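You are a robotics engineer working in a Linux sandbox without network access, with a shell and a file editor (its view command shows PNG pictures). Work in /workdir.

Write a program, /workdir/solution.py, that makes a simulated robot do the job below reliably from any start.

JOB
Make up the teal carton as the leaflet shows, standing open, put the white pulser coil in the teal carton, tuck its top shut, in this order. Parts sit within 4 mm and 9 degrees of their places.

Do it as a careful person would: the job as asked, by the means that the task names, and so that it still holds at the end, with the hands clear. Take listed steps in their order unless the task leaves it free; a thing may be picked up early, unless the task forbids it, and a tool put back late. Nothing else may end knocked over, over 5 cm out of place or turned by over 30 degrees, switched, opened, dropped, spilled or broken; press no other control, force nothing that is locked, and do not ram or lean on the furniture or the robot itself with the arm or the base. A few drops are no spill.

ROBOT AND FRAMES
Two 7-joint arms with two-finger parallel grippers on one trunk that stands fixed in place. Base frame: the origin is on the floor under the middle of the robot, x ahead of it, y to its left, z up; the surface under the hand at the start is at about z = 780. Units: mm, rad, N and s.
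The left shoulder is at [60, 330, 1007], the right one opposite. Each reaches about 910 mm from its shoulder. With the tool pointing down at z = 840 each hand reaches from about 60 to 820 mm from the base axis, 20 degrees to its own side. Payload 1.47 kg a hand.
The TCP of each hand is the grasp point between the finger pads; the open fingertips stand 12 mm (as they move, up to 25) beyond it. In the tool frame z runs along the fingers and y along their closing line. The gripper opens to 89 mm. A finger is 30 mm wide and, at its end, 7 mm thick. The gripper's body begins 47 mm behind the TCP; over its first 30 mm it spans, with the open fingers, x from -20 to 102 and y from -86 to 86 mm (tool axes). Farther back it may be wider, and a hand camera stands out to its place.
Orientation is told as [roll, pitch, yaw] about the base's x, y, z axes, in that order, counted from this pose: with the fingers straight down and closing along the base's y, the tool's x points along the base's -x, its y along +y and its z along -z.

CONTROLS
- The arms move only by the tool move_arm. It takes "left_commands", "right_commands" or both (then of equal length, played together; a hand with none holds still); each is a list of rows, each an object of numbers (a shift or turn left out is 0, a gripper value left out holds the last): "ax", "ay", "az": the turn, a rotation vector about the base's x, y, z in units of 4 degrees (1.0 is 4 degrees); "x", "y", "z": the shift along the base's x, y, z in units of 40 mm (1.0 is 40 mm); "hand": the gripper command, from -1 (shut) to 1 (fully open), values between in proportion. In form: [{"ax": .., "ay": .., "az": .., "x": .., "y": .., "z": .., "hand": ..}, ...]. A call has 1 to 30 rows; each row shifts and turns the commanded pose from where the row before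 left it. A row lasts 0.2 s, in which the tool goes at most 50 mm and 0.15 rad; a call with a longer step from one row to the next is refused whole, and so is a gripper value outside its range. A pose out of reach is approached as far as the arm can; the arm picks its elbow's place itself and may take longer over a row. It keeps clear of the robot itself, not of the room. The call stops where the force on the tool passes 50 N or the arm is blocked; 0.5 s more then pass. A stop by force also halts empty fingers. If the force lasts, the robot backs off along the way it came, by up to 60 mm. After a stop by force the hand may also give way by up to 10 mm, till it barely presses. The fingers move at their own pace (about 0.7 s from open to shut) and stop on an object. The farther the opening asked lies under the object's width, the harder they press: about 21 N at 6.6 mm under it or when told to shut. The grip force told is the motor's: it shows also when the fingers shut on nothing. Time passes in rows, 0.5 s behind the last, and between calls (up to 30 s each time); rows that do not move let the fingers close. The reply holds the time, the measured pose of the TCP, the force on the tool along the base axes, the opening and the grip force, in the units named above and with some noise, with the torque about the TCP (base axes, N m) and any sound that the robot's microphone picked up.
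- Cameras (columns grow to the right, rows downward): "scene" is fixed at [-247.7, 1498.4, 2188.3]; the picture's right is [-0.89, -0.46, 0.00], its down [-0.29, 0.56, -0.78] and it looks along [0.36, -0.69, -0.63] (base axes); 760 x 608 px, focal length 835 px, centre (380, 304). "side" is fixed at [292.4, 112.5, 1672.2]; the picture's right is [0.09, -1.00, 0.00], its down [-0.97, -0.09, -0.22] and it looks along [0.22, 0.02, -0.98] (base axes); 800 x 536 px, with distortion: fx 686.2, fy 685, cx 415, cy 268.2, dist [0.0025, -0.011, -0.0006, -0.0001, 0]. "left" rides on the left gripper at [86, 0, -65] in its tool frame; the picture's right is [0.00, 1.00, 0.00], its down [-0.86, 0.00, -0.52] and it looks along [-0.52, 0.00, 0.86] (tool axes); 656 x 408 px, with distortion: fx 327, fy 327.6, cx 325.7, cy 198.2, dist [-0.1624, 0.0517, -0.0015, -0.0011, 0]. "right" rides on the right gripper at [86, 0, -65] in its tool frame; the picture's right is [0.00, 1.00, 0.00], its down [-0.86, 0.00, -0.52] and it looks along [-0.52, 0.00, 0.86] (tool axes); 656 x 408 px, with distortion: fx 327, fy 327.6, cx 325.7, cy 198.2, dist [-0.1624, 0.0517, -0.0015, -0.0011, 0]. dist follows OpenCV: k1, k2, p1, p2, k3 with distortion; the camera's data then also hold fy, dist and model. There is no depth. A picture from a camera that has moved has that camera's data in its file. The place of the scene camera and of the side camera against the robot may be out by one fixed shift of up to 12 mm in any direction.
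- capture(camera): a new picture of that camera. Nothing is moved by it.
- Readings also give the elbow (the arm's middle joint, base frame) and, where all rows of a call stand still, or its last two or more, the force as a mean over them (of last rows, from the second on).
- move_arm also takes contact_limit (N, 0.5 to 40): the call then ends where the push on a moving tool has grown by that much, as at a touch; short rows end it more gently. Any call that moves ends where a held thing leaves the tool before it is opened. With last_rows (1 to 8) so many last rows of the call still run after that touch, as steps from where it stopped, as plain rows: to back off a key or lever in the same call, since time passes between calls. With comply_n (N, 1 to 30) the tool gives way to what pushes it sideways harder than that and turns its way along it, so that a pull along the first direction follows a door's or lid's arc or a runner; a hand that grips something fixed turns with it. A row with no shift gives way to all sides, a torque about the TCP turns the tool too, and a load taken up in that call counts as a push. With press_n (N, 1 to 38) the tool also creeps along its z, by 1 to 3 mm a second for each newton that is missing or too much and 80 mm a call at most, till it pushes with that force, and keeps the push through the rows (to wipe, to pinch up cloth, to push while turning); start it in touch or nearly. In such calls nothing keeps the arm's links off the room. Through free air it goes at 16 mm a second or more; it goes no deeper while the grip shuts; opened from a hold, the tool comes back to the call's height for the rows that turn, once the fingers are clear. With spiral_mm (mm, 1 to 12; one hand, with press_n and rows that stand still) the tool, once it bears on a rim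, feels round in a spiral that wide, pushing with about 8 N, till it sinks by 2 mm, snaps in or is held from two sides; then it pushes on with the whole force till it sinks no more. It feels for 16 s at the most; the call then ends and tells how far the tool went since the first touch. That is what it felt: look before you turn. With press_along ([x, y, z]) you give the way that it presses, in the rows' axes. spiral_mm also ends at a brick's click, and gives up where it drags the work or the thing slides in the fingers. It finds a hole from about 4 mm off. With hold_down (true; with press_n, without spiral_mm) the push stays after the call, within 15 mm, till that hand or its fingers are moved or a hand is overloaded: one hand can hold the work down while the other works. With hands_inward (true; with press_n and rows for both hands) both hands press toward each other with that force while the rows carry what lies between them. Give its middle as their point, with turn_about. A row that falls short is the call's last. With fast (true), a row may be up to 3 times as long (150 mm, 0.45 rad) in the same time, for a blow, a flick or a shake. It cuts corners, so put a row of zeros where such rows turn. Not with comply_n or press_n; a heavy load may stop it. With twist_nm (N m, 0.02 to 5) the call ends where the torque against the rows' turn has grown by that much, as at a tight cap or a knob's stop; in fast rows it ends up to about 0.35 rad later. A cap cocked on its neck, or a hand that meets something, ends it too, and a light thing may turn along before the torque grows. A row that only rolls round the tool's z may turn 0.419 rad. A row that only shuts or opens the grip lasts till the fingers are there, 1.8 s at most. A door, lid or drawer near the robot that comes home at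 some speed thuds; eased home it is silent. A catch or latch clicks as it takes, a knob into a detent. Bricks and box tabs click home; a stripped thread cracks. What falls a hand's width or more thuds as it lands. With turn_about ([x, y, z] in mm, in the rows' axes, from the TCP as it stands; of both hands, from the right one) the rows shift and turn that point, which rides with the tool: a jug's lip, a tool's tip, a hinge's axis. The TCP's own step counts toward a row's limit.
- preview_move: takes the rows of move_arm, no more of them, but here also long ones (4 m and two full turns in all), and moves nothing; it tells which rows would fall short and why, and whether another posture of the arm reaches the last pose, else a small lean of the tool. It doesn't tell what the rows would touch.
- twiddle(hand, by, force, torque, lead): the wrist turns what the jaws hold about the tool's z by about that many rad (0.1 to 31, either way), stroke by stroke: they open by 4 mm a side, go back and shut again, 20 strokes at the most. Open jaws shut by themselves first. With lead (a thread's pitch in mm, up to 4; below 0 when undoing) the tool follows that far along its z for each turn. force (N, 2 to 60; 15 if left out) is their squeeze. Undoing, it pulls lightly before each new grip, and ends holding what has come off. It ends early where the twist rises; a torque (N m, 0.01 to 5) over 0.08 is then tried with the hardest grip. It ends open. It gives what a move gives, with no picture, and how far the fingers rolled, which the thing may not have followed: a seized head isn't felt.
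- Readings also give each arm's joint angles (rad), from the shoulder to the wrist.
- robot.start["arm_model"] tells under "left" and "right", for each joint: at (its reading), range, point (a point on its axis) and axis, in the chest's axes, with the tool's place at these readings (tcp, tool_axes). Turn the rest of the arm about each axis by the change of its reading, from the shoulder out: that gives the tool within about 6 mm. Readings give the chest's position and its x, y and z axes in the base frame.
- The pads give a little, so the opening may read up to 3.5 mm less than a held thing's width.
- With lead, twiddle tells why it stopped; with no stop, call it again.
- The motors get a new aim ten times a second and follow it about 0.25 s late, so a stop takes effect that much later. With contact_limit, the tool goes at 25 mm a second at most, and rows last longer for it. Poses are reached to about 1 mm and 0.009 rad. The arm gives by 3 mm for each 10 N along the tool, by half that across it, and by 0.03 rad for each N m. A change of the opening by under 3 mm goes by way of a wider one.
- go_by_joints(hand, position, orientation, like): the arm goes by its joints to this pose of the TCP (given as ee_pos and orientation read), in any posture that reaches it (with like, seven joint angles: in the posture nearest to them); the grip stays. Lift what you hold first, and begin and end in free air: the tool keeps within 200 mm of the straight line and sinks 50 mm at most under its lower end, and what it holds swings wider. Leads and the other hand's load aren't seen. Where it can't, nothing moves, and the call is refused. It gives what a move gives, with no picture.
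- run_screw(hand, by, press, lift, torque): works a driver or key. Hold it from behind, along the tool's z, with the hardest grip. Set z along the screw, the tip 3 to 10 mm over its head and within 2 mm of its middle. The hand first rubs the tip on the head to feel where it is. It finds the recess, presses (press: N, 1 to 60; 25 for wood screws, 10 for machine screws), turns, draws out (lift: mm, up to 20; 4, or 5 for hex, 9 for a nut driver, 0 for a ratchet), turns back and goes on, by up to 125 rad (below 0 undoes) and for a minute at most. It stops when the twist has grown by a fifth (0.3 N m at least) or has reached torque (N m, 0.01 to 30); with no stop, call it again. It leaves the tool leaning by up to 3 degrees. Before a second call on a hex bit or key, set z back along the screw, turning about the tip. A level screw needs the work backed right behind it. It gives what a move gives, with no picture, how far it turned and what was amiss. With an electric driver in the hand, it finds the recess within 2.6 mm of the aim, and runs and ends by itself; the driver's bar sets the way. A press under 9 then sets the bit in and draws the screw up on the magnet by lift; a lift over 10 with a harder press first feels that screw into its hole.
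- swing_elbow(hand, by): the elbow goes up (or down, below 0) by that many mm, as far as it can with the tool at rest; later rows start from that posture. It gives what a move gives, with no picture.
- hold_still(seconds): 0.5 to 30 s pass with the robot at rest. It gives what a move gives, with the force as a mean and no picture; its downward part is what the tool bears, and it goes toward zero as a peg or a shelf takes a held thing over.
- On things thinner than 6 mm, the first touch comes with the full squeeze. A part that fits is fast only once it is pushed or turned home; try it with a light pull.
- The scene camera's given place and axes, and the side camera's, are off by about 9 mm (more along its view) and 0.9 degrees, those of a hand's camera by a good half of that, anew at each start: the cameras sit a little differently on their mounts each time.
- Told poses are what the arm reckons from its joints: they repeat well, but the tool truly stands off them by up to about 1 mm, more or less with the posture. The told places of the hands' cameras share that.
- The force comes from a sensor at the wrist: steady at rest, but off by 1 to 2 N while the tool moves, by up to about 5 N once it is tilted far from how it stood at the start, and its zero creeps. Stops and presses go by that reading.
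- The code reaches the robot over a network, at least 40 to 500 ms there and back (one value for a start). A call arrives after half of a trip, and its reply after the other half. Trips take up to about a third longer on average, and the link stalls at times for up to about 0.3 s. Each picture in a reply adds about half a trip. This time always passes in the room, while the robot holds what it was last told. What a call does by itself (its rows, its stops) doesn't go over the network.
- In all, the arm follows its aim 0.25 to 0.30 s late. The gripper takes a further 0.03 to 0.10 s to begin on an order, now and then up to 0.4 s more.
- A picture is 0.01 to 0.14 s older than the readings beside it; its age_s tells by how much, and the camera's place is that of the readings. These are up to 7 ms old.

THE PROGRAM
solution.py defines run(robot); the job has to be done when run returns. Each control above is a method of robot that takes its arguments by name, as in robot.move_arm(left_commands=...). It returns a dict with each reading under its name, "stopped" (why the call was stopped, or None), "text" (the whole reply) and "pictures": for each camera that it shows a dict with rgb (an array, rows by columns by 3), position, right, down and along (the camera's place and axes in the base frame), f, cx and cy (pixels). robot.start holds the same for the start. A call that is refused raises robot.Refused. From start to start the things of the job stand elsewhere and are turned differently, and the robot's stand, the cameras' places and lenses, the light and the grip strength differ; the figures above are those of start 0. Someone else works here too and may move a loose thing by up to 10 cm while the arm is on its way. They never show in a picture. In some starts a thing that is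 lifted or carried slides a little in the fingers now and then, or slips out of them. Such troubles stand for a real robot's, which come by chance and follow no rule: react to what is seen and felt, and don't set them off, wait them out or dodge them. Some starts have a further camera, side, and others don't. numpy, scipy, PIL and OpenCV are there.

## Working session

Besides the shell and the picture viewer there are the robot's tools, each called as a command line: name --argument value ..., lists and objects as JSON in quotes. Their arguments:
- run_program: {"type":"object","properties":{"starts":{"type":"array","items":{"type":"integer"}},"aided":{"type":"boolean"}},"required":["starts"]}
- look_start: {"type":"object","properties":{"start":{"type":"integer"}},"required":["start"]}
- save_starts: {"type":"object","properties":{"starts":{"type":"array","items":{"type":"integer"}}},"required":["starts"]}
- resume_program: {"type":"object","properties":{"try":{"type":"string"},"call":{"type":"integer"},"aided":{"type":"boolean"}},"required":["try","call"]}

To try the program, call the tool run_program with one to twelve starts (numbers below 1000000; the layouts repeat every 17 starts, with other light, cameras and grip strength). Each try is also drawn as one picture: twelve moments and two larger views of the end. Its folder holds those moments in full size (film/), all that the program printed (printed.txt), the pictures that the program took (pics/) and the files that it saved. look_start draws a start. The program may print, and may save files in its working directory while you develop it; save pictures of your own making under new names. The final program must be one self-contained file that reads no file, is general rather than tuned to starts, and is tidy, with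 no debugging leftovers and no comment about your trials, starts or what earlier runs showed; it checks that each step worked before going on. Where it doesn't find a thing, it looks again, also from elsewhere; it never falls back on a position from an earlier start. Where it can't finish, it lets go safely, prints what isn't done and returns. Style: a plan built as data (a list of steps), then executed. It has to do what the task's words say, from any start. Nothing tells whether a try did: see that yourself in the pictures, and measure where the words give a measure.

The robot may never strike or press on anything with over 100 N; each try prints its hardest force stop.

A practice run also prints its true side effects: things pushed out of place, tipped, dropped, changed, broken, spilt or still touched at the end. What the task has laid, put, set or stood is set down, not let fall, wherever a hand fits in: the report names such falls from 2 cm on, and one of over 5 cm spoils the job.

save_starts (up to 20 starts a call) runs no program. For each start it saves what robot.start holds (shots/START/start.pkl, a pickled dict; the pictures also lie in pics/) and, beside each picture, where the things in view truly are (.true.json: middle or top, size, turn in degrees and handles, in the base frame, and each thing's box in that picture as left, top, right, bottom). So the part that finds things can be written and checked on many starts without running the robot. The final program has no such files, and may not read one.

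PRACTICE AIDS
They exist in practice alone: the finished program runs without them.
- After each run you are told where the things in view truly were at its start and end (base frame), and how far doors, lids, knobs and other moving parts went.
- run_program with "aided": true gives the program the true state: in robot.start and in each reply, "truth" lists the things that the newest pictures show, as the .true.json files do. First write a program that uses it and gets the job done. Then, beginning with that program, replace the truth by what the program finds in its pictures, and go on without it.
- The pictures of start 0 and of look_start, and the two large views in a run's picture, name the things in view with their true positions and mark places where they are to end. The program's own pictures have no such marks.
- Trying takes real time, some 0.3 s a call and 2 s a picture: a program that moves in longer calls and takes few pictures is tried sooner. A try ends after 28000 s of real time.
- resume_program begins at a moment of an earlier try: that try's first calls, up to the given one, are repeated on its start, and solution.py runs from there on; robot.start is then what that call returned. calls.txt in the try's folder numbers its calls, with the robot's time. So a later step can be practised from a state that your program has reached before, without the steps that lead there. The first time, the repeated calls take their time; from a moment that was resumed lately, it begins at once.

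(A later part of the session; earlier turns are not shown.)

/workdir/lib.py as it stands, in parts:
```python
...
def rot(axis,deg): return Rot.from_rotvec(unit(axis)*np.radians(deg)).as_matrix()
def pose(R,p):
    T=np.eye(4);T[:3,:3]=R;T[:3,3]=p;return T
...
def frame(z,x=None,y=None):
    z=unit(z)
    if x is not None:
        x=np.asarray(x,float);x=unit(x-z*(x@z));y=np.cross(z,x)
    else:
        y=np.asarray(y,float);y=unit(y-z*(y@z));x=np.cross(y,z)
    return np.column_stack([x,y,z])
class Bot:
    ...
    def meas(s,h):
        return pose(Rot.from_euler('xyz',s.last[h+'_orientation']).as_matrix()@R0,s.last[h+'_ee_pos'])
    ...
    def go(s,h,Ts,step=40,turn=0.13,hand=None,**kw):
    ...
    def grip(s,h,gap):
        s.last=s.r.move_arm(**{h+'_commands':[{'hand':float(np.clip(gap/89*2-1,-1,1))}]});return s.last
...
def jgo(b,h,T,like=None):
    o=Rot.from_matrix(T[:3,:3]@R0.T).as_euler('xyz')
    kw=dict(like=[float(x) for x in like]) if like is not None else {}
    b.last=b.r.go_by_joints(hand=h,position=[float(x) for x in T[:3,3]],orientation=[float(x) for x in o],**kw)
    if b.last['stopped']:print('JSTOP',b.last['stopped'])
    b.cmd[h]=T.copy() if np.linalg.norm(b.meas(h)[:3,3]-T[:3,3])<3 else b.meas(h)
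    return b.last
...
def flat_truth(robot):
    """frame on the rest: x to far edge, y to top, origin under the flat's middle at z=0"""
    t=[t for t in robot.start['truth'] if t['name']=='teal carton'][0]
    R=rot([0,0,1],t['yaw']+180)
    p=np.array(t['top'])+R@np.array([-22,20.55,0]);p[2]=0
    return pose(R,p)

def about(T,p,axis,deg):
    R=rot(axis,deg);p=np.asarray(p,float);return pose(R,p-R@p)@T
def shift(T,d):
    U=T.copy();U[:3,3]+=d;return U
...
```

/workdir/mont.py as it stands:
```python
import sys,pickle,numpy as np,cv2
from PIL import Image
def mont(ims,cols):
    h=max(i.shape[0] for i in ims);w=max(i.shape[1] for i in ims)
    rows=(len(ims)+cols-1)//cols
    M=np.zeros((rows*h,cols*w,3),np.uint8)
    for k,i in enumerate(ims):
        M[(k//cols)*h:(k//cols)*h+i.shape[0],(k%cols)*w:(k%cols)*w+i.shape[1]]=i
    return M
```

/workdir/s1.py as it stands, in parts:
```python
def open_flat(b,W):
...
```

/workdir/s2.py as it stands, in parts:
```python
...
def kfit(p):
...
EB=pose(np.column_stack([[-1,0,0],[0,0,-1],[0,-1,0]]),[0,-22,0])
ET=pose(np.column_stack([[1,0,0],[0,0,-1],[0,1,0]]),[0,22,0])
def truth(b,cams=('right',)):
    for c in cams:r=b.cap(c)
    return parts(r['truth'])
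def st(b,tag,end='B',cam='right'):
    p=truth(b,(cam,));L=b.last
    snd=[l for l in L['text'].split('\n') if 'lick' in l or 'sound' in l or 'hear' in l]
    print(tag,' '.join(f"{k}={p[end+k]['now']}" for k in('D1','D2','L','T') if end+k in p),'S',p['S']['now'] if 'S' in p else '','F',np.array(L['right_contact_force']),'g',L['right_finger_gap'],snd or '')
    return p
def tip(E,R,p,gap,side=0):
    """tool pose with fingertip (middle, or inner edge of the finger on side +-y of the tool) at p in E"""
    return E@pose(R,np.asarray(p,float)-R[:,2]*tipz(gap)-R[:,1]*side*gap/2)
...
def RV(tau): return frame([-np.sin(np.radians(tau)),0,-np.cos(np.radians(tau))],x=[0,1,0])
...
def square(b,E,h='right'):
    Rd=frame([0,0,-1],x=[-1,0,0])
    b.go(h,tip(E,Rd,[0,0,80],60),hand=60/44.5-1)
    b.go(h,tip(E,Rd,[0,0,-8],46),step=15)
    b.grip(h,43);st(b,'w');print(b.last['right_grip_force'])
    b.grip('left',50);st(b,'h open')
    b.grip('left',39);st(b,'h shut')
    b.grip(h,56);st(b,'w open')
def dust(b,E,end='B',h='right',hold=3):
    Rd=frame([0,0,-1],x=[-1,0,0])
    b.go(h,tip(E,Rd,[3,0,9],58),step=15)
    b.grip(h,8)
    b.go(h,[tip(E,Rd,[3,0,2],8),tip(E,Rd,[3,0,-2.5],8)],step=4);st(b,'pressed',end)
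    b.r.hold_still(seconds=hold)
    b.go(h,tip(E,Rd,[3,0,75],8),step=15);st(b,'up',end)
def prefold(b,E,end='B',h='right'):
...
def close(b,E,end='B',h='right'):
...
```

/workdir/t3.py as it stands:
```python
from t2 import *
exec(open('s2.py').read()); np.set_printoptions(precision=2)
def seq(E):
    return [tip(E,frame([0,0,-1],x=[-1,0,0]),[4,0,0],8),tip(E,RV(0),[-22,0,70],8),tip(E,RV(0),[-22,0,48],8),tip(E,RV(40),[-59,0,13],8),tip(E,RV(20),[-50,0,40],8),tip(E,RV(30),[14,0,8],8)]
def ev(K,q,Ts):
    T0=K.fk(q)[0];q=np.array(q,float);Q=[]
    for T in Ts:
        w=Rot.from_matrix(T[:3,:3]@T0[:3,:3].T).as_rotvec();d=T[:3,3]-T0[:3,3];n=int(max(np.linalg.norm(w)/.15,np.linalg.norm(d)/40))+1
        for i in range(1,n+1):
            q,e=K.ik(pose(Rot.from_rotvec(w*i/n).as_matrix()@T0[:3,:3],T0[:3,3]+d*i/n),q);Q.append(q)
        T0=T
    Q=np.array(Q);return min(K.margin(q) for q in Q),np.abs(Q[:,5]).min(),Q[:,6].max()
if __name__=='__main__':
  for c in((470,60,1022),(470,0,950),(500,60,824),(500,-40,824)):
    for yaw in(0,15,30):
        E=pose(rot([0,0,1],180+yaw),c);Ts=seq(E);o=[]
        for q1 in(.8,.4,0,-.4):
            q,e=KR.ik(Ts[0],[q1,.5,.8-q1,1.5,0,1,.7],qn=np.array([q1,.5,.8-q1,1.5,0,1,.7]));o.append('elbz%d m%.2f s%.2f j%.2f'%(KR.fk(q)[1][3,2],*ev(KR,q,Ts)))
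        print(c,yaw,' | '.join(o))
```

```bash
cd /workdir && cat exp.py && cat mk.sh rp.sh pv.py crop.py && ls runs && ls shots/0 shots/0/pics
```

```text
def run(robot):
    b=Bot(robot);h='left'
    open_flat(b,flat_truth(robot))
    off=None
    def chk(tag):
        nonlocal off
        p=truth(b,(h,))
        if sum(k in p for k in KP)<3:print(tag,'unseen',b.last[h+'_finger_gap']);return
        H=np.linalg.inv(kfit(p))@b.meas(h);o=np.r_[H[:3,3],np.degrees(np.arcsin(H[1,2]))/2,p['S']['now']/2 if 'S' in p else 45]
        if off is None or np.linalg.norm(o-off)>1.5:print(tag,b.last['clock'],o*[1,1,1,2,2],'gap',b.last[h+'_finger_gap'],b.last[h+'_grip_force']);off=o
    chk('lift');R=b.cmd[h][:3,:3]
    for i in range(12):
        if b.last[h+'_finger_gap']<41:break
        b.go(h,pose(R,[500,0,920]));chk(f'a{i}')
        b.go(h,pose(rot([0,0,1],20)@R,[490,150,900]));chk(f'b{i}')
#!/bin/bash
cat "$@" > /workdir/solution.py
#!/bin/bash
cat $(ls -d runs/* | tail -1)/printed.txt | cut -c1-${1:-220}
#!/usr/bin/env python3
import sys,glob,os
from mont import *
# pv.py run scale cols names...
run=sorted(glob.glob(f'runs/{sys.argv[1]}*'))[-1];sc=float(sys.argv[2]);cols=int(sys.argv[3])
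fs=[]
for n in sys.argv[4:]: fs+=sorted(glob.glob(f'{run}/pics/{n}*.png')) or sorted(glob.glob(f'{run}/{n}*.png'))
if len(sys.argv)==4: fs=[f for f in sorted(glob.glob(f'{run}/pics/*.png')) if '/000_' not in f]
ims=[]
for f in fs:
    im=cv2.resize(np.array(Image.open(f).convert('RGB')),None,fx=sc,fy=sc,interpolation=cv2.INTER_CUBIC if sc>1 else cv2.INTER_AREA)
    cv2.putText(im,os.path.basename(f)[:-4],(4,14),0,.45,(255,255,0),1);ims.append(im)
Image.fromarray(mont(ims,cols)).save('v/a.png');print(len(ims))
#!/usr/bin/env python3
import sys,glob,os
from mont import *
# crop.py cam x0 y0 x1 y1 scale cols [indices]   (latest run; env RUN to choose)
run=sorted(glob.glob('runs/'+os.environ.get('RUN','')+'*'))[-1];cam=sys.argv[1];x0,y0,x1,y1=map(int,sys.argv[2:6]);sc=float(sys.argv[6]);cols=int(sys.argv[7])
fs=[f for f in sorted(glob.glob(f'{run}/pics/*{cam}.png')) if '/000_' not in f]
print(len(fs))
if len(sys.argv)>8: fs=[fs[int(i)] for i in sys.argv[8:] if int(i)<len(fs)]
ims=[]
for f in fs:
    im=cv2.resize(np.array(Image.open(f).convert('RGB'))[y0:y1,x0:x1],None,fx=sc,fy=sc,interpolation=cv2.INTER_CUBIC if sc>1 else cv2.INTER_AREA)
    cv2.putText(im,os.path.basename(f)[:-4],(4,14),0,.45,(255,255,0),1);ims.append(im)
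Image.fromarray(mont(ims,cols)).save('v/a.png')
002_start1
003_start1
004_start1
005_start1
006_start1
007_start1
007_start5
008_start9
009_start9
010_start9
011_start9
012_start9
013_start9
014_start9
015_start9
016_start9
017_start9
018_start9
019_start9
020_start9
021_start10
022_start10
023_start10
024_start10
025_start10
026_start10
027_start10
028_start1
028_start10
028_start12
028_start2
028_start3
028_start6
029_start10
029_start12
029_start3
030_start12
031_start12
032_start12
033_start12
034_start12
035_start10
035_start12
035_start14
shots/0:
pics
start.pkl

shots/0/pics:
000_left.json
000_left.png
000_left.true.json
000_right.json
000_right.png
000_right.true.json
000_scene.json
000_scene.png
000_scene.true.json
000_side.json
000_side.png
000_side.true.json
```

View /workdir/start0/pics/000_scene.png

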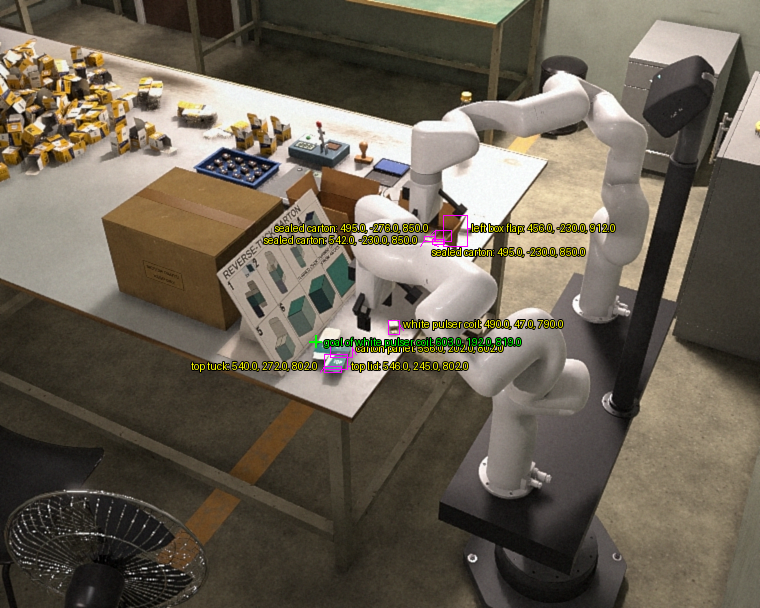

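```bash
cd /workdir && cat mont.py kin.py && python3 -c "
from mont import *
import glob
ims=[np.array(Image.open(f'shots/{i}/pics/000_{c}.png').convert('RGB')) for i in (0,3,7,12) for c in ('left','right')]
Image.fromarray(mont(ims,2)).save('v/a.png')
" && cat shots/0/pics/000_left.json && cat shots/0/pics/000_scene.true.json | head -c 2500
```

```text
import sys,pickle,numpy as np,cv2
from PIL import Image
def mont(ims,cols):
    h=max(i.shape[0] for i in ims);w=max(i.shape[1] for i in ims)
    rows=(len(ims)+cols-1)//cols
    M=np.zeros((rows*h,cols*w,3),np.uint8)
    for k,i in enumerate(ims):
        M[(k//cols)*h:(k//cols)*h+i.shape[0],(k%cols)*w:(k%cols)*w+i.shape[1]]=i
    return M
import numpy as np
from scipy.spatial.transform import Rotation as Rot
class Kin:
    def __init__(s,start,h):
        m=start['arm_model'][h];c=np.array(start['chest position'])
        s.at=np.array(m['at']);s.lim=np.array(m['range']);s.p=np.array(m['point'])+c
        s.a=np.array(m['axis']);s.a/=np.linalg.norm(s.a,axis=1)[:,None]
        s.tcp=np.array(m['tcp'])+c;s.R=Rot.from_matrix(np.array(m['tool_axes']).T).as_matrix()
        s.K=[np.array([[0,-z,y],[z,0,-x],[-y,x,0]]) for x,y,z in s.a]
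    def fk(s,q):
        R=np.eye(3);t=np.zeros(3);P=[];A=[]
        for i in range(7):
            P.append(R@s.p[i]+t);A.append(R@s.a[i])
            d=q[i]-s.at[i];K=s.K[i];Q=np.eye(3)+np.sin(d)*K+(1-np.cos(d))*K@K
            t=t+R@(s.p[i]-Q@s.p[i]);R=R@Q
        T=np.eye(4);T[:3,:3]=R@s.R;T[:3,3]=R@s.tcp+t
        return T,np.array(P),np.array(A)
    def ik(s,T,q0,it=60,qn=None):
        q=np.array(q0,float)
        for k in range(it):
            F,P,A=s.fk(q)
            e=np.r_[(T[:3,3]-F[:3,3])/300,Rot.from_matrix(T[:3,:3]@F[:3,:3].T).as_rotvec()]
            J=np.r_[np.cross(A,F[:3,3]-P).T/300,A.T]
            Ji=J.T@np.linalg.inv(J@J.T+1e-4*np.eye(6))
            dq=Ji@e
            if qn is not None and k<it-8: dq+=0.3*(np.eye(7)-Ji@J)@(qn-q)
            elif np.abs(e).max()<1e-4:break
            dq*=min(1,0.4/max(np.abs(dq).max(),1e-9))
            q=np.clip(q+dq,s.lim[:,0],s.lim[:,1])
        return q,np.abs(e).max()
    def margin(s,q): return np.minimum(q-s.lim[:,0],s.lim[:,1]-q).min()
    def sols(s,T,n=30,seed=0):
        g=np.random.default_rng(seed);out=[]
        for i in range(n):
            q,e=s.ik(T,g.uniform(s.lim[:,0],s.lim[:,1])*.7+[0,0,0,.4,0,0,0],qn=np.array([0,0,0,1.5,0,.8,0.]))
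            if e<1e-3 and all(np.abs(q-o).max()>.25 for o in out):out.append(q)
        return sorted(out,key=lambda q:-s.margin(q))
{"position": [328.3, 284.4, 1101.9], "right": [0.0019, 1.0, -0.0021], "down": [0.8573, -0.0006, 0.5147], "along": [0.5147, -0.0027, -0.8573], "f": 327.0, "cx": 325.7, "cy": 198.2, "fy": 327.6, "dist": [-0.1624, 0.0517, -0.0015, -0.0011, 0], "model": "radial", "age_s": 0.024}{"time_s": 0.0, "things": [{"name": "white pulser coil", "centre": [490.0, 47.0, 790.0], "size": [38.0, 24.0, 20.0], "yaw": -53.0, "tilt": 0, "foot_top_z": [780.0, 800.0], "box": [388, 320, 399, 334]}, {"name": "teal carton", "top": [603.0, 192.0, 819.0], "size": [42.0, 42.0], "yaw": -167.0}, {"name": "back box flap", "centre": [565.0, -144.0, 915.0], "handles": [[565.0, -136.0, 940.0]], "moves": "turns", "axis": [1.0, 0.0, 0.0], "pivot": [565.0, -157.0, 881.0], "now": -18.0, "shut_open": [90.0, -18.0]}, {"name": "left box flap", "centre": [456.0, -230.0, 912.0], "handles": [[448.0, -230.0, 936.0]], "moves": "turns", "axis": [0.0, 1.0, 0.0], "pivot": [469.0, -230.0, 878.0], "now": -18.0, "shut_open": [90.0, -18.0], "box": [443, 215, 467, 246]}, {"name": "sealed carton", "centre": [495.0, -183.0, 850.0], "size": [45.0, 45.0, 45.0], "yaw": 0.0, "tilt": 0, "foot_top_z": [828.0, 873.0]}, {"name": "sealed carton", "centre": [542.0, -183.0, 850.0], "size": [45.0, 45.0, 45.0], "yaw": 0.0, "tilt": 0, "foot_top_z": [828.0, 873.0]}, {"name": "sealed carton", "centre": [495.0, -230.0, 850.0], "size": [45.0, 45.0, 45.0], "yaw": 0.0, "tilt": 0, "foot_top_z": [828.0, 873.0], "box": [432, 239, 444, 244]}, {"name": "sealed carton", "centre": [588.0, -183.0, 850.0], "size": [45.0, 45.0, 45.0], "yaw": 0.0, "tilt": 0, "foot_top_z": [828.0, 873.0]}, {"name": "top tuck", "centre": [540.0, 272.0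, 802.0], "handles": [[539.0, 276.0, 801.0]], "moves": "turns", "axis": [-0.97, -0.23, 0.0], "pivot": [541.0, 266.0, 801.0], "now": 0.0, "shut_open": [90.0, 0.0], "box": [324, 366, 341, 372]}, {"name": "sealed carton", "centre": [542.0, -230.0, 850.0], "size": [45.0, 45.0, 45.0], "yaw": 0.0, "tilt": 0, "foot_top_z": [828.0, 873.0], "box": [424, 236, 434, 241]}, {"name": "top lid", "centre": [546.0, 245.0, 802.0], "handles": [[543.0, 257.0, 801.0]], "moves": "turns", "axis": [-0.97, -0.23, 0.0], "pivot": [551.0, 224.0, 801.0], "now": 0.0, "shut_open": [90.0, 0.0], "box": [324, 354, 347, 369]}, {"name": "carton panel", "centre": [556.0, 202.0, 802.0], "moves": "turns", "axis": [0.23, -0.97, 0.0], "pivot": [540.0, 175.0, 801.0], "now": 6.0, "shut_open": [0.0, 90.0], "box": [330, 343, 352, 357]}, {"name": "sealed carton", "centre": [588.0, -230.0, 850.0], "size": [45.0, 45.0, 45.0], "yaw": 0.0, "tilt": 0, "foot_top_z": [828.0, 873.0]}, {"name": "sealed carton", "centre": [635.0, -183.0, 850.0], "size": [45.0, 45.0, 45.0], "yaw": 0.0, "tilt": 0, "foot_top_z": [828.0, 873.0]}, {"name": "side p
```

View /workdir/v/a.png

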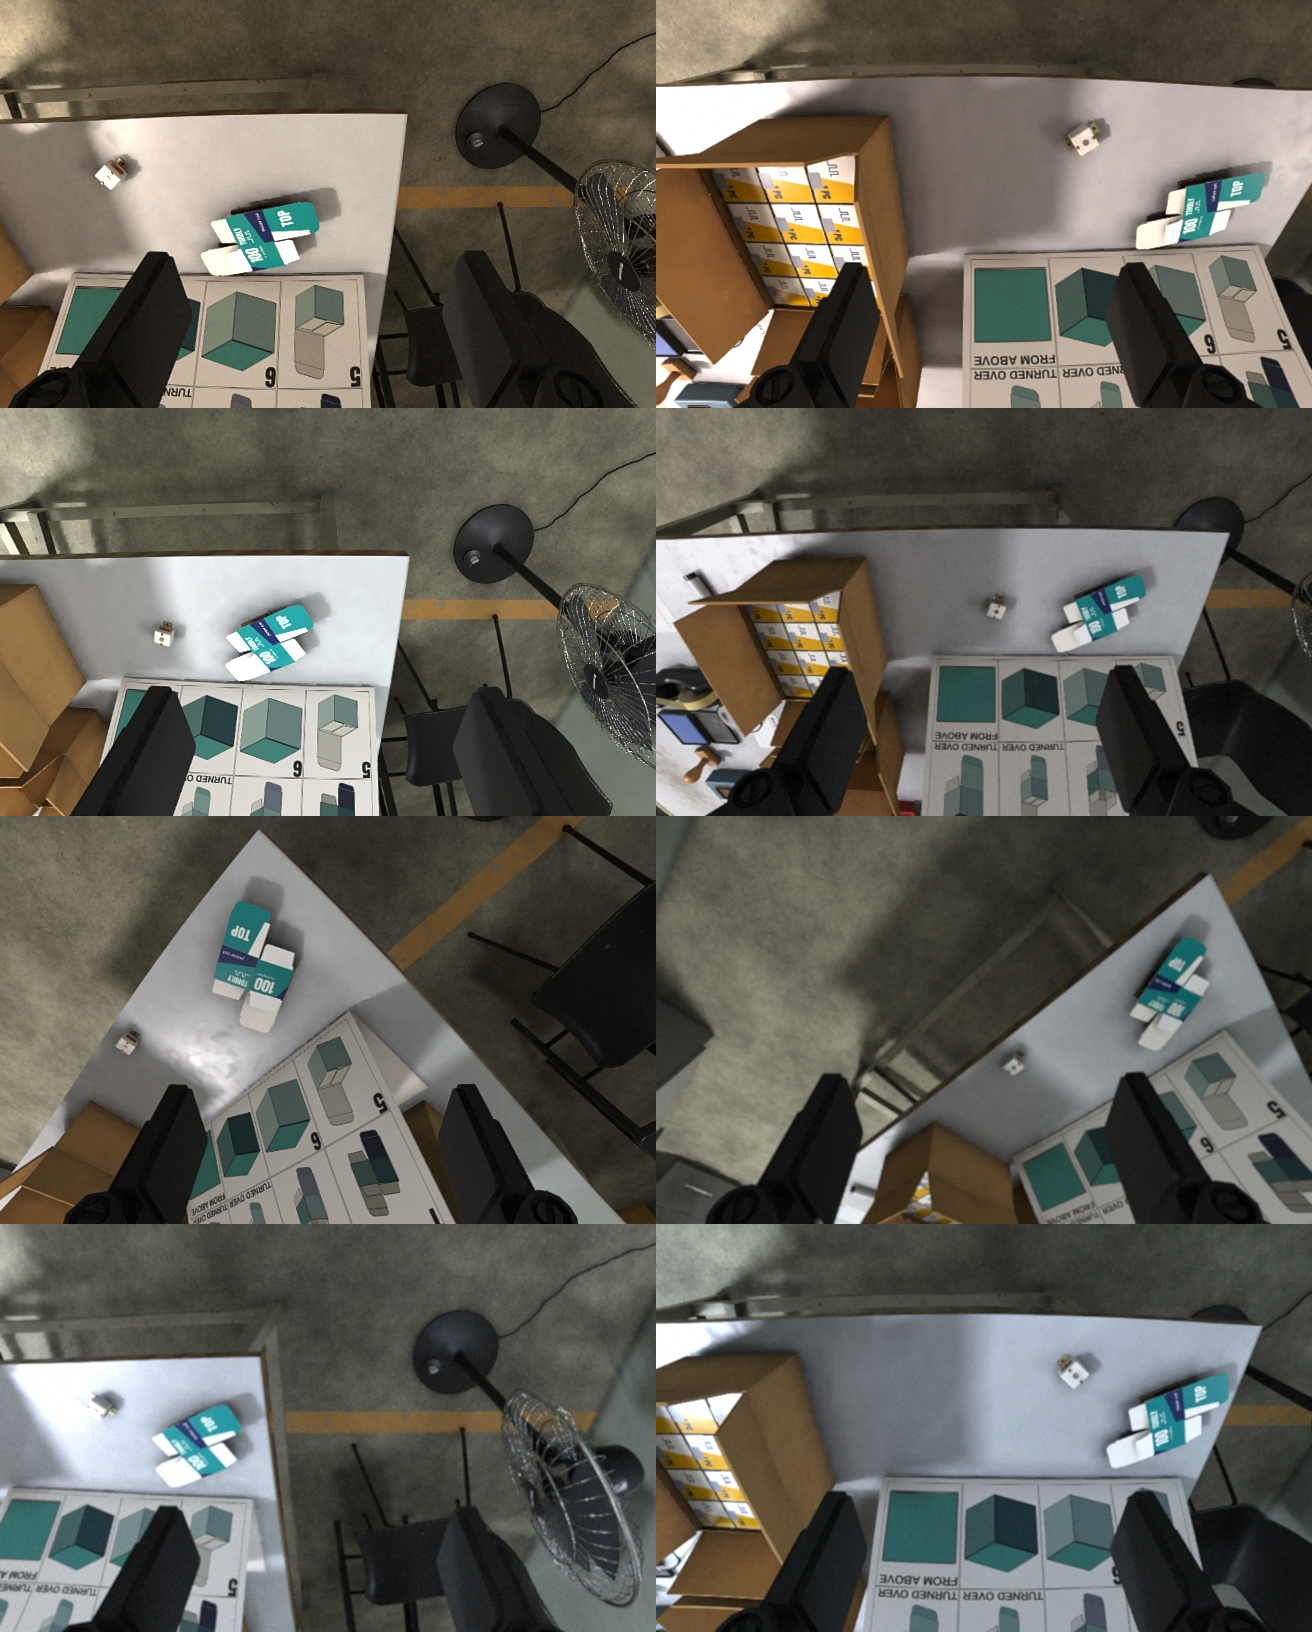

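```bash
cd /workdir && cat > lay.py <<'E'
import json,glob,numpy as np,sys
for i in map(int,sys.argv[1:]):
    T={}
    for f in glob.glob(f'shots/{i}/pics/*.true.json'):
        for t in json.load(open(f))['things']:T[t['name']]=t
    c=T['white pulser coil'];r=T.get('blank rest');g=T['teal carton'];b=T.get('left box flap',{})
    print(i,'coil',c['centre'],c['yaw'],c['foot_top_z'],'rest',r and r['centre'],r and r['yaw'],'flat',g['top'],'box',b.get('pivot'),T.get('back box flap',{}).get('pivot'))
E
python3 lay.py $(seq 0 16); ls runs/035_start10 runs/035_start10/pics | head -20; cat t4.py | head -50
```

```text
0 coil [490.0, 47.0, 790.0] -53.0 [780.0, 800.0] rest None None flat [603.0, 192.0, 819.0] box [469.0, -230.0, 878.0] [565.0, -157.0, 881.0]
1 coil [534.0, -44.0, 790.0] 138.0 [780.0, 800.0] rest [528.0, 77.0, 789.0] -90.0 flat [547.0, 56.0, 819.0] box [469.0, -430.0, 878.0] [565.0, -357.0, 881.0]
2 coil [539.0, -125.0, 790.0] 17.0 [780.0, 800.0] rest [514.0, 128.0, 789.0] -112.0 flat [524.0, 102.0, 819.0] box [469.0, -330.0, 878.0] [565.0, -257.0, 881.0]
3 coil [549.0, -71.0, 790.0] -19.0 [780.0, 800.0] rest [562.0, 84.0, 789.0] -63.0 flat [588.0, 74.0, 819.0] box [469.0, -330.0, 878.0] [565.0, -257.0, 881.0]
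4 coil [533.0, 124.0, 790.0] 102.0 [780.0, 800.0] rest [541.0, 219.0, 789.0] -95.0 flat [558.0, 196.0, 819.0] box [469.0, -230.0, 878.0] [565.0, -157.0, 881.0]
5 coil [491.0, 32.0, 790.0] 44.0 [780.0, 800.0] rest None None flat [547.0, 83.0, 819.0] box [469.0, -380.0, 878.0] [565.0, -307.0, 881.0]
6 coil [583.0, 18.0, 790.0] 40.0 [780.0, 800.0] rest None None flat [516.0, 143.0, 819.0] box [469.0, -280.0, 878.0] [565.0, -207.0, 881.0]
7 coil [592.0, -78.0, 790.0] 136.0 [780.0, 800.0] rest [482.0, 128.0, 789.0] -23.0 flat [508.0, 138.0, 819.0] box None [793.0, -136.0, 881.0]
8 coil [598.0, -93.0, 790.0] -67.0 [780.0, 800.0] rest None None flat [558.0, -6.0, 819.0] box [469.0, -430.0, 878.0] [565.0, -357.0, 881.0]
9 coil [530.0, 56.0, 790.0] 94.0 [780.0, 800.0] rest [555.0, 236.0, 789.0] -99.0 flat [571.0, 212.0, 819.0] box [469.0, -280.0, 878.0] [565.0, -207.0, 881.0]
10 coil [540.0, 52.0, 790.0] 23.0 [780.0, 800.0] rest [539.0, 187.0, 789.0] -100.0 flat [554.0, 163.0, 819.0] box [469.0, -330.0, 878.0] [565.0, -257.0, 881.0]
11 coil [555.0, 56.0, 790.0] -36.0 [780.0, 800.0] rest None None flat [545.0, 194.0, 819.0] box [469.0, -280.0, 878.0] [565.0, -207.0, 881.0]
12 coil [489.0, -49.0, 790.0] 49.0 [780.0, 800.0] rest None None flat [577.0, 66.0, 819.0] box [469.0, -430.0, 878.0] [565.0, -357.0, 881.0]
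13 coil [581.0, 37.0, 790.0] -74.0 [780.0, 800.0] rest None None flat [557.0, 170.0, 819.0] box [469.0, -330.0, 878.0] [565.0, -257.0, 881.0]
14 coil [573.0, -77.0, 790.0] 130.0 [780.0, 800.0] rest [577.0, 48.0, 789.0] -76.0 flat [600.0, 33.0, 819.0] box [469.0, -430.0, 878.0] [565.0, -357.0, 881.0]
15 coil [536.0, -62.0, 790.0] -153.0 [780.0, 800.0] rest None None flat [548.0, 51.0, 819.0] box [469.0, -380.0, 878.0] [565.0, -307.0, 881.0]
16 coil [517.0, -164.0, 790.0] -111.0 [780.0, 800.0] rest [534.0, 64.0, 789.0] -78.0 flat [557.0, 48.0, 819.0] box [469.0, -380.0, 878.0] [565.0, -307.0, 881.0]
runs/035_start10:
calls.txt
film
film.png
pics
printed.txt
solution.py

runs/035_start10/pics:
000_left.json
000_left.png
000_right.json
000_right.png
000_scene.json
000_scene.png
000_side.json
000_side.png
009_left.json
009_left.png
011_left.json
from t3 import *
q0=KL.ik(pose(np.eye(3),[560,200,900])@HK,[0.6,0.37,-0.11,1.98,0.06,0.8,2.03])[0]
for c in((470,100),(470,0),(470,-100),(560,0),(560,-100)):
  for yaw in(0,15,30,45,60):
    Kt=pose(rot([0,0,1],yaw)@np.column_stack([[-1,0,0],[0,0,1],[0,1,0]]),(*c,803))
    S=[q for q in KL.sols(Kt@HK,10) if q[5]>0]
    E=Kt@ET
    Ts=[tip(E,RV(15),[0,0,10],8),tip(E,RV(0),[0,0,10],8)]
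    q=KR.ik(Ts[1],[.8,.6,0,1.6,0,1,2.],qn=np.array([.8,.6,0,1.6,0,1,2.]))[0]
    o=''
    q=KL.ik(Kt@HK,[.24,.6,-.11,2.15,1.62+yaw/60,1.33,-2.72],qn=np.array([.24,.6,-.11,2.15,1.62,1.33,-2.72]))
    print(c,yaw,q[0],'e%.3f'%q[1],'elb',KL.fk(q[0])[1][3].round(),'worker m%.2f s%.2f j%.2f'%ev(KR,KR.ik(Ts[1],[.8,.6,0,1.6,0,1,2.],qn=np.array([.8,.6,0,1.6,0,1,2.]))[0],Ts))
```

```bash
cd /workdir && cat > s3.py <<'E'
def station2(b,xy,yaw=12):
    K=kfit(truth(b,('left',)));b.HK=HK=np.linalg.inv(K)@b.meas('left')
    Ks=pose(rot([0,0,1],yaw)@rot([1,0,0],-90),(*xy,950))
    b.go('left',[shift(b.cmd['left'],[0,0,60]),Ks@HK])
    E=Ks@EB
    jgo(b,'right',tip(E,frame([0,0,-1],x=[-1,0,0]),[3,0,110],88),[0.7,0.2,0,1.6,0,1.3,.5])
    return Ks
def flip2(b,xy,yaw=12):
    Kt=pose(rot([0,0,1],yaw)@np.column_stack([[-1,0,0],[0,0,1],[0,1,0]]),(*xy,950))
    T0=b.cmd['left'];T1=Kt@b.HK
    Tm=T0@pose(rot([0,0,1],90),[0,0,0])
    b.go('right',shift(b.cmd['right'],[0,-120,50]))
    b.go('left',[Tm,T1]);print(b.last['left_joint angles'])
    return Kt
def setdown(b,Kt,tilt=11):
    h='left';K=Kt.copy();K[2,3]=803
    edge=(K@[0,-23,-22,1])[:3]
    T=about(K@b.HK,edge,K[:3,0],-tilt)
    if T[2,2]>(K@b.HK)[2,2]:T=about(K@b.HK,edge,K[:3,0],tilt)
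    b.go(h,shift(T,[0,0,25]));b.cmd[h]=b.meas(h)
    b.go(h,shift(T,[0,0,5]),step=10)
    b.go(h,shift(T,[0,0,-5]),step=1,contact_limit=2.5);print('down',(b.meas(h)-T)[:3,3],b.last['left_contact_force'])
    b.grip(h,62);T=b.cmd[h]
    b.go(h,[shift(T,-T[:3,2]*50),shift(T,-T[:3,2]*110+[0,0,30])],step=15)
    return K
def where(b,K,tag,cam='right'):
    p=st(b,tag,'T',cam);D=np.linalg.inv(K)@kfit(p);print('   at',D[:3,3],np.degrees(Rot.from_matrix(D[:3,:3]).as_rotvec()));return K@D
E
cat > exp.py <<'E'
def run(robot):
    b=Bot(robot);xy=(500,-20)
    open_flat(b,flat_truth(robot))
    Ks=station2(b,xy);E=kfit(truth(b))@EB
    square(b,E);K=kfit(truth(b));E=K@EB;b.HK=np.linalg.inv(K)@b.meas('left');print(b.HK[:3,3])
    dust(b,E);prefold(b,E);close(b,E)
    Kt=flip2(b,xy)
    b.go('right',tip(Kt@ET,RV(0),[-22,0,90],16),hand=16/44.5-1);Kt=where(b,Kt,'flipped');b.HK=np.linalg.inv(Kt)@b.meas('left')
    prefold(b,Kt@ET,'T')
    K=setdown(b,pose(rot([0,0,1],12)@np.column_stack([[-1,0,0],[0,0,1],[0,1,0]]),(*xy,950)))
    b.go('right',tip(K@ET,frame([0,0,-1],x=[-1,0,0]),[0,0,90],20),hand=20/44.5-1)
    where(b,K,'stood')
E
./mk.sh lib.py s1.py s2.py s3.py exp.py
```

```text
(no output)
```

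run_program --starts '[2]' --aided true

```text
start 2: the program ran to its end; ended at 180 s after 125 calls; force stops 0; side effects: none; picture: runs/036_start2/film.png
truly, at the start (base frame, mm): white pulser coil middle [539.0, -125.0, 790.0], turned 17.0 degrees; teal carton top [524.0, 102.0, 819.0], turned 158.0 degrees; top lid middle [508.0, 179.0, 802.0], turned to 0.0 degrees (shut 90.0, open 0.0); top tuck middle [518.0, 204.0, 802.0], turned to 0.0 degrees (shut 90.0, open 0.0); carton panel middle [491.0, 137.0, 802.0], turned to 6.0 degrees (shut 0.0, open 90.0); side panel middle [491.0, 137.0, 799.0], turned to 6.0 degrees (shut 0.0, open 90.0); bottom label-side dust flap middle [478.0, 108.0, 799.0], turned to -0.0 degrees (shut 90.0, open 0.0); top far-side dust flap middle [543.0, 151.0, 800.0], turned to 0.0 degrees (shut 90.0, open 0.0); back box flap middle [565.0, -244.0, 915.0], turned to -18.0 degrees (shut 90.0, open -18.0); carton panel middle [532.0, 121.0, 800.0], turned to 6.0 degrees (shut 0.0, open 90.0); blank rest middle [514.0, 128.0, 789.0], turned -112.0 degrees; left box flap middle [456.0, -330.0, 912.0], turned to -18.0 degrees (shut 90.0, open -18.0); bottom far-side dust flap middle [521.0, 91.0, 799.0], turned to 0.0 degrees (shut 90.0, open 0.0); bottom lid middle [515.0, 80.0, 796.0], turned to -0.0 degrees (shut 90.0, open 0.0); bottom tuck middle [505.0, 54.0, 796.0], turned to -0.0 degrees (shut 90.0, open 0.0); sealed carton middle [495.0, -283.0, 850.0], turned 0.0 degrees
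truly, at the end (base frame, mm): teal carton middle [474.0, -23.0, 803.0], turned -70.0 degrees; white pulser coil middle [539.0, -125.0, 790.0], turned 17.0 degrees; teal carton top [499.0, -15.0, 787.0], turned -70.0 degrees; top tuck middle [519.0, -12.0, 880.0], turned to 62.7 degrees (shut 90.0, open 0.0); top lid middle [518.0, -12.0, 855.0], turned to -27.0 degrees (shut 90.0, open 0.0); top label-side dust flap middle [496.0, -42.0, 839.0], turned to -0.0 degrees (shut 90.0, open 0.0); top far-side dust flap middle [483.0, 1.0, 839.0], turned to 0.0 degrees (shut 90.0, open 0.0); carton panel middle [488.0, 3.0, 807.0], turned to 83.9 degrees (shut 0.0, open 90.0); blank rest middle [515.0, 128.0, 789.0], turned -112.0 degrees; carton panel middle [517.0, -13.0, 812.0], turned to 83.9 degrees (shut 0.0, open 90.0); side panel middle [503.0, -39.0, 807.0], turned to 83.9 degrees (shut 0.0, open 90.0); bottom far-side dust flap middle [494.0, -7.0, 785.0], turned to 88.6 degrees (shut 90.0, open 0.0); bottom label-side dust flap middle [505.0, -27.0, 788.0], turned to 99.7 degrees (shut 90.0, open 0.0); bottom tuck middle [519.0, -7.0, 787.0], turned to 97.0 degrees (shut 90.0, open 0.0); bottom lid middle [500.0, -14.0, 780.0], turned to 78.5 degrees (shut 90.0, open 0.0); back box flap middle [565.0, -244.0, 915.0], turned to -18.0 degrees (shut 90.0, open -18.0)
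truly, parts that move: top lid turns from 90 (shut) to 0 (open) degrees: 0 at the start, -57.3 to 0.2 on the way, -27 at the end; top tuck turns from 90 (shut) to 0 (open) degrees: 0 at the start, 0 to 89 on the way, 62.7 at the end; carton panel turns from 0 (shut) to 90 (open) degrees: 6 at the start, 6 to 6 on the way, 6 at the end; side panel turns from 0 (shut) to 90 (open) degrees: 6 at the start, 6 to 131.7 on the way, 83.9 at the end; bottom label-side dust flap turns from 90 (shut) to 0 (open) degrees: -0 at the start, -0 to 100 on the way, 99.7 at the end; top far-side dust flap turns from 90 (shut) to 0 (open) degrees: 0 at the start, 0 to 0 on the way, 0 at the end; back box flap turns from 90 (shut) to -18 (open) degrees: -18 at the start, -18 to -18 on the way, -18 at the end; carton panel turns from 0 (shut) to 90 (open) degrees: 6 at the start, 6 to 6 on the way, 6 at the end
 the commanded pose is now the measured one
tilt S 131.6 corner [32.6, -22.7, 797.0] mid [12.2, -20.2, 820.0] yaw 157.0 gap 37.3 gf 0.0 Fz 0.2
free S 91.9 corner [37.6, -21.8, 797.0] mid [14.9, -19.1, 818.0] yaw -23.0 gap 76.4 gf 0.1 Fz 0.1
lift S 89.8 corner [35.4, -21.6, 836.0] mid [14.0, -19.5, 859.0] yaw -173.0 gap 45.6 gf 19.3 Fz -0.3
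w D1=1.4 D2=6.3 L=0.1 T=-0.0 S 78.5 F [ 0.1 -1.2  0.9] g 46.7 
9.3
h open D1=1.5 D2=6.6 L=0.1 T=-0.0 S 82.0 F [ 0.2 -0.1  0.1] g 45.1 
h shut D1=1.5 D2=6.6 L=0.1 T=-0.0 S 82.2 F [ 0.2 -0.6  0.3] g 45.1 
w open D1=1.5 D2=6.6 L=0.1 T=-0.0 S 82.4 F [ 0.5 -0.3  0.1] g 55.9 
[ 1.9  0.4 19.4]
pressed D1=100.0 D2=99.1 L=0.1 T=-0.0 S 82.4 F [0.1 0.  1.4] g 8.1 ['heard: thud, thud']
up D1=57.5 D2=99.9 L=0.1 T=-0.0 S 82.4 F [ 0.2  0.3 -0.3] g 8.1 ['heard: thud']
prefolded D1=56.9 D2=99.9 L=-31.7 T=68.0 S 82.4 F [ 0.8  0.4 -0.1] g 16.5 
over D1=86.5 D2=99.9 L=37.5 T=68.0 S 82.4 F [ 0.4  0.6 -0.1] g 30.8 ['heard: thud, thud, thud, thud']
V D1=88.2 D2=99.9 L=70.7 T=83.4 S 82.4 F [0.3 0.4 0.1] g 17.6 
23.0 D1=88.6 D2=99.9 L=76.5 T=84.5 S 82.4 F [-0.3  0.4  3.1] g 17.6 
22.55 D1=88.4 D2=99.9 L=72.9 T=93.8 S 82.4 F [-0.6  0.2  4.1] g 17.6 
22.1 D1=88.6 D2=100.0 L=77.3 T=99.9 S 82.3 F [-0.4 -0.2  2.9] g 17.6 
21.65 D1=88.7 D2=100.0 L=78.4 T=97.9 S 82.5 F [-0.5  0.3  2.1] g 17.6 
21.2 D1=88.7 D2=100.0 L=78.3 T=98.0 S 82.5 F [-0.3  0.1  1.9] g 17.6 
20.75 D1=88.7 D2=100.0 L=78.5 T=97.9 S 82.6 F [-0.4  0.2  2.2] g 17.6 
20.3 D1=88.7 D2=100.0 L=78.4 T=97.9 S 82.6 F [-0.2  0.8  1.7] g 17.6 
19.85 D1=88.7 D2=100.0 L=78.4 T=97.9 S 82.6 F [-0.3  0.6  1.8] g 17.6 
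19.4 D1=88.7 D2=100.0 L=78.3 T=98.0 S 82.5 F [-0.4  0.7  2.2] g 17.6 
18.95 D1=88.7 D2=100.0 L=78.4 T=97.9 S 82.6 F [-0.1 -0.4  2.5] g 17.6 
18.5 D1=88.7 D2=100.0 L=78.6 T=97.8 S 82.6 F [-0.1  0.3  2.3] g 17.6 
18.05 D1=88.7 D2=100.0 L=78.6 T=97.8 S 82.6 F [-0.3  1.1  2.4] g 17.6 
up D1=88.6 D2=100.0 L=78.3 T=97.9 S 82.6 F [ 0.4  0.4 -0.4] g 17.6 
[0.25, 0.082, 0.143, 2.368, 1.916, 0.913, -2.464]
flipped D1=0.0 D2=-0.0 L=0.1 T=0.0 S 82.5 F [ 0.2  0.5 -0.6] g 15.9 
   at [ 1.3  0.5 -0.4] [-0.1 -0.5  0.6]
prefolded D1=0.0 D2=-0.0 L=-28.4 T=62.7 S 82.4 F [ 1.2  0.7 -0.2] g 15.9 
STOP left stopped in row 4 (left hand): the force on the tool changed by as much as was asked; the commanded pose now lies on the row's line, as far along as the tool got
down [0.3 0.1 6.7] [0.6, 0.0, 0.5]
stood D1=0.0 D2=-0.0 L=-27.0 T=62.7 S 83.9 F [ 0.1  0.4 -0.7] g 20.0 
   at [4.  4.2 2.7] [ -1.4   4.1 -11.6]
```

```bash
cd /workdir
mkdir -p src && cat > src/a_geom.py <<'E'
"""Make up a reverse tuck end carton, put the pulser coil in and tuck the top shut.

The left hand opens the flat blank and holds the carton, the right hand works its flaps.

Carton frame: origin in the middle, x toward the front (the panel with the bottom lid),
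y toward the top, z toward the side that the left hand comes from.
End frame: origin in the middle of an opening, z out of it, x from the lid's hinge toward
the side where the tuck goes in, y away from the left hand.
Units: mm, degrees and N.
"""
from collections import Counter, namedtuple
from dataclasses import dataclass, field, replace

import cv2
import numpy as np
from scipy.spatial.transform import Rotation

TABLE = 780.0            # height of the table
SIDE = 44.0              # the carton is a cube
HALF = SIDE / 2
LID, TUCK, FLAP = 43.0, 13.3, 21.4
REST = 16.5              # the blank lies this high on its rest
COIL_TOP = 17.7          # height of the coil's white block
OPEN = 88.8              # widest opening of a gripper
X, Y, Z = np.eye(3)


class Setback(Exception):
    """A step did not work; the plan goes on at the step named, or tries this one again."""

    def __init__(self, what, back_to=None):
        super().__init__(what)
        self.back_to = back_to


# ---------------------------------------------------------------- geometry

def unit(v):
    v = np.asarray(v, float)
    return v / np.linalg.norm(v)


def rot(axis, degrees):
    return cv2.Rodrigues(unit(axis) * np.radians(degrees))[0]


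def rotvec(R):
    return Rotation.from_matrix(R).as_rotvec()


def pose(R=np.eye(3), p=(0, 0, 0)):
    T = np.eye(4)
    T[:3, :3], T[:3, 3] = R, p
    return T


def frame(z, x):
    z = unit(z)
    x = unit(x - z * (x @ z))
    return np.column_stack([x, np.cross(z, x), z])


def inv(T):
    return pose(T[:3, :3].T, -T[:3, :3].T @ T[:3, 3])


def apply(T, points):
    return np.asarray(points, float) @ T[:3, :3].T + T[:3, 3]


def shift(T, by):
    return pose(T[:3, :3], T[:3, 3] + by)


def about(point, axis, degrees):
    """The motion that turns things about a line."""
    R = rot(axis, degrees)
    return pose(R, point - R @ point)


def heading(v):
    return np.degrees(np.arctan2(v[1], v[0]))


def wrap(angle, period=360.0):
    return (angle + period / 2) % period - period / 2


def down(yaw):
    """Fingers straight down, the camera on the side that yaw points to."""
    return frame(-Z, rot(Z, yaw) @ X)


def finger_length(gap):
    """How far the fingertips stand beyond the TCP; the fingers swing on parallel links."""
    return np.sqrt(55.0 ** 2 - (gap / 2 - 9) ** 2) - 30.04


def tips(F, R, point, gap, finger=0):
    """Waypoint with the fingertips at a point of the frame F: their middle (finger 0), or the
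    inner edge of the finger on the tool's +y (1) or -y (-1) side."""
    tcp = np.asarray(point, float) - R[:, 2] * finger_length(gap) - R[:, 1] * finger * gap / 2
    return F @ pose(R, tcp), gap


BASE = pose()
ENDS = {"bottom": pose(frame(-Y, -X), -HALF * Y), "top": pose(frame(Y, X), HALF * Y)}
E
cat > src/b_arm.py <<'E'


# ---------------------------------------------------------------- the arms

class Link:
    """The robot and its newest readings."""

    def __init__(self, robot):
        self.robot = robot
        self.reading = robot.start

    def call(self, control, **arguments):
        try:
            self.reading = getattr(self.robot, control)(**arguments)
        except self.robot.Refused as refusal:
            raise Setback(f"{control} was refused: {refusal}") from refusal
        return self.reading["stopped"]

    def wait(self, seconds):
        self.call("hold_still", seconds=seconds)


class Arm:
    """One arm. Waypoints are poses of the TCP, or pairs of a pose and an opening."""

    def __init__(self, link, side):
        self.link, self.side = link, side
        self.aim = self.pose
        self.opening = self.gap
        self.mount = np.zeros(6)       # how the camera sits off its told place
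        self.clicked = False

    def read(self, name):
        return self.link.reading[f"{self.side}_{name}"]

    @property
    def pose(self):
        turn = Rotation.from_euler("xyz", self.read("orientation")).as_matrix()
        return pose(turn @ down(180), self.read("ee_pos"))

    @property
    def gap(self):
        return self.read("finger_gap")

    @property
    def force(self):
        return np.array(self.read("contact_force"))

    def rows(self, waypoints, step, turn):
        """Rows of move_arm along the waypoints, each with the pose and opening it ends at."""
        rows, T, gap = [], self.aim, self.opening
        for waypoint in waypoints:
            goal, goal_gap = waypoint if isinstance(waypoint, tuple) else (waypoint, gap)
            way, spin = goal[:3, 3] - T[:3, 3], rotvec(goal[:3, :3] @ T[:3, :3].T)
            n = int(np.ceil(max(np.linalg.norm(way) / step, np.linalg.norm(spin) / turn, 1)))
            values = np.r_[way / 40, np.degrees(spin) / 4] / n
            for part in np.arange(1, n + 1) / n:
                row = dict(zip(("x", "y", "z", "ax", "ay", "az"), values.tolist()))
                opening = gap + (goal_gap - gap) * part
                if goal_gap != gap:
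                    row["hand"] = self.command(opening)
                there = pose(cv2.Rodrigues(spin * part)[0] @ T[:3, :3], T[:3, 3] + way * part)
                rows.append((row, there, opening))
            T, gap = goal, goal_gap
        return rows

    @staticmethod
    def command(gap):
        return float(np.clip(gap / 44.5 - 1, -1, 1))

    def attempt(self, *waypoints, step=40, turn=0.13, **options):
        """Go along the waypoints; returns why the arm stopped short, or None."""
        rows = self.rows(waypoints, step, turn)
        for first in range(0, len(rows), 30):
            batch = rows[first:first + 30]
            commands = {f"{self.side}_commands": [row for row, _, _ in batch]}
            stopped = self.link.call("move_arm", **commands, **options)
            self.clicked |= "click" in self.link.reading["text"]
            _, self.aim, self.opening = batch[-1]
            if not stopped and np.linalg.norm((self.pose - self.aim)[:3, 3]) > 6:
                stopped = "it fell short"
            if stopped:
                self.aim = self.pose
                return stopped
        return None

    def move(self, *waypoints, **options):
        stopped = self.attempt(*waypoints, **options)
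        if stopped:
            raise Setback(f"the {self.side} arm stopped: {stopped}")

    def hover(self, *waypoints, **options):
        """Move to a place in free air, and count what follows from where the tool truly is."""
        self.move(*waypoints, **options)
        self.aim = self.pose

    def back_off(self, distance, **options):
        self.hover(shift(self.aim, -self.aim[:3, 2] * distance), **options)

    def grip(self, gap):
        self.link.call("move_arm", **{f"{self.side}_commands": [{"hand": self.command(gap)}]})
        self.clicked |= "click" in self.link.reading["text"]
        self.opening = gap

    def swing(self, T, posture):
        """Go to a pose high in free air by the joints, in about the posture given."""
        angles = Rotation.from_matrix(T[:3, :3] @ down(180).T).as_euler("xyz")
        stopped = self.link.call("go_by_joints", hand=self.side, position=T[:3, 3].tolist(),
                                 orientation=angles.tolist(), like=list(posture))
        self.aim = self.pose
        if stopped:
            raise Setback(f"the {self.side} arm stopped: {stopped}")
E
tail -5 runs/036_start2/calls.txt | cut -c1-300; grep -n "the commanded pose" -B1 runs/036_start2/printed.txt | head -5 | cut -c1-400
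```

```text
121 172.4 s move_arm
122 173.6 s move_arm
123 176.3 s move_arm
124 179.8 s move_arm
125 180.0 s capture
2-up S 131.6 corner [30.4, -22.6, 799.0] mid [15.3, -20.0, 827.0] yaw 158.0 gap 37.3 gf 0.1 Fz 0.1
3:STOP left stopped in row 2 (left hand): the held thing left the tool; the commanded pose is now the measured one
--
34-prefolded D1=0.0 D2=-0.0 L=-28.4 T=62.7 S 82.4 F [ 1.2  0.7 -0.2] g 15.9 
35:STOP left stopped in row 4 (left hand): the force on the tool changed by as much as was asked; the commanded pose now lies on the row's line, as far along as the tool got
```

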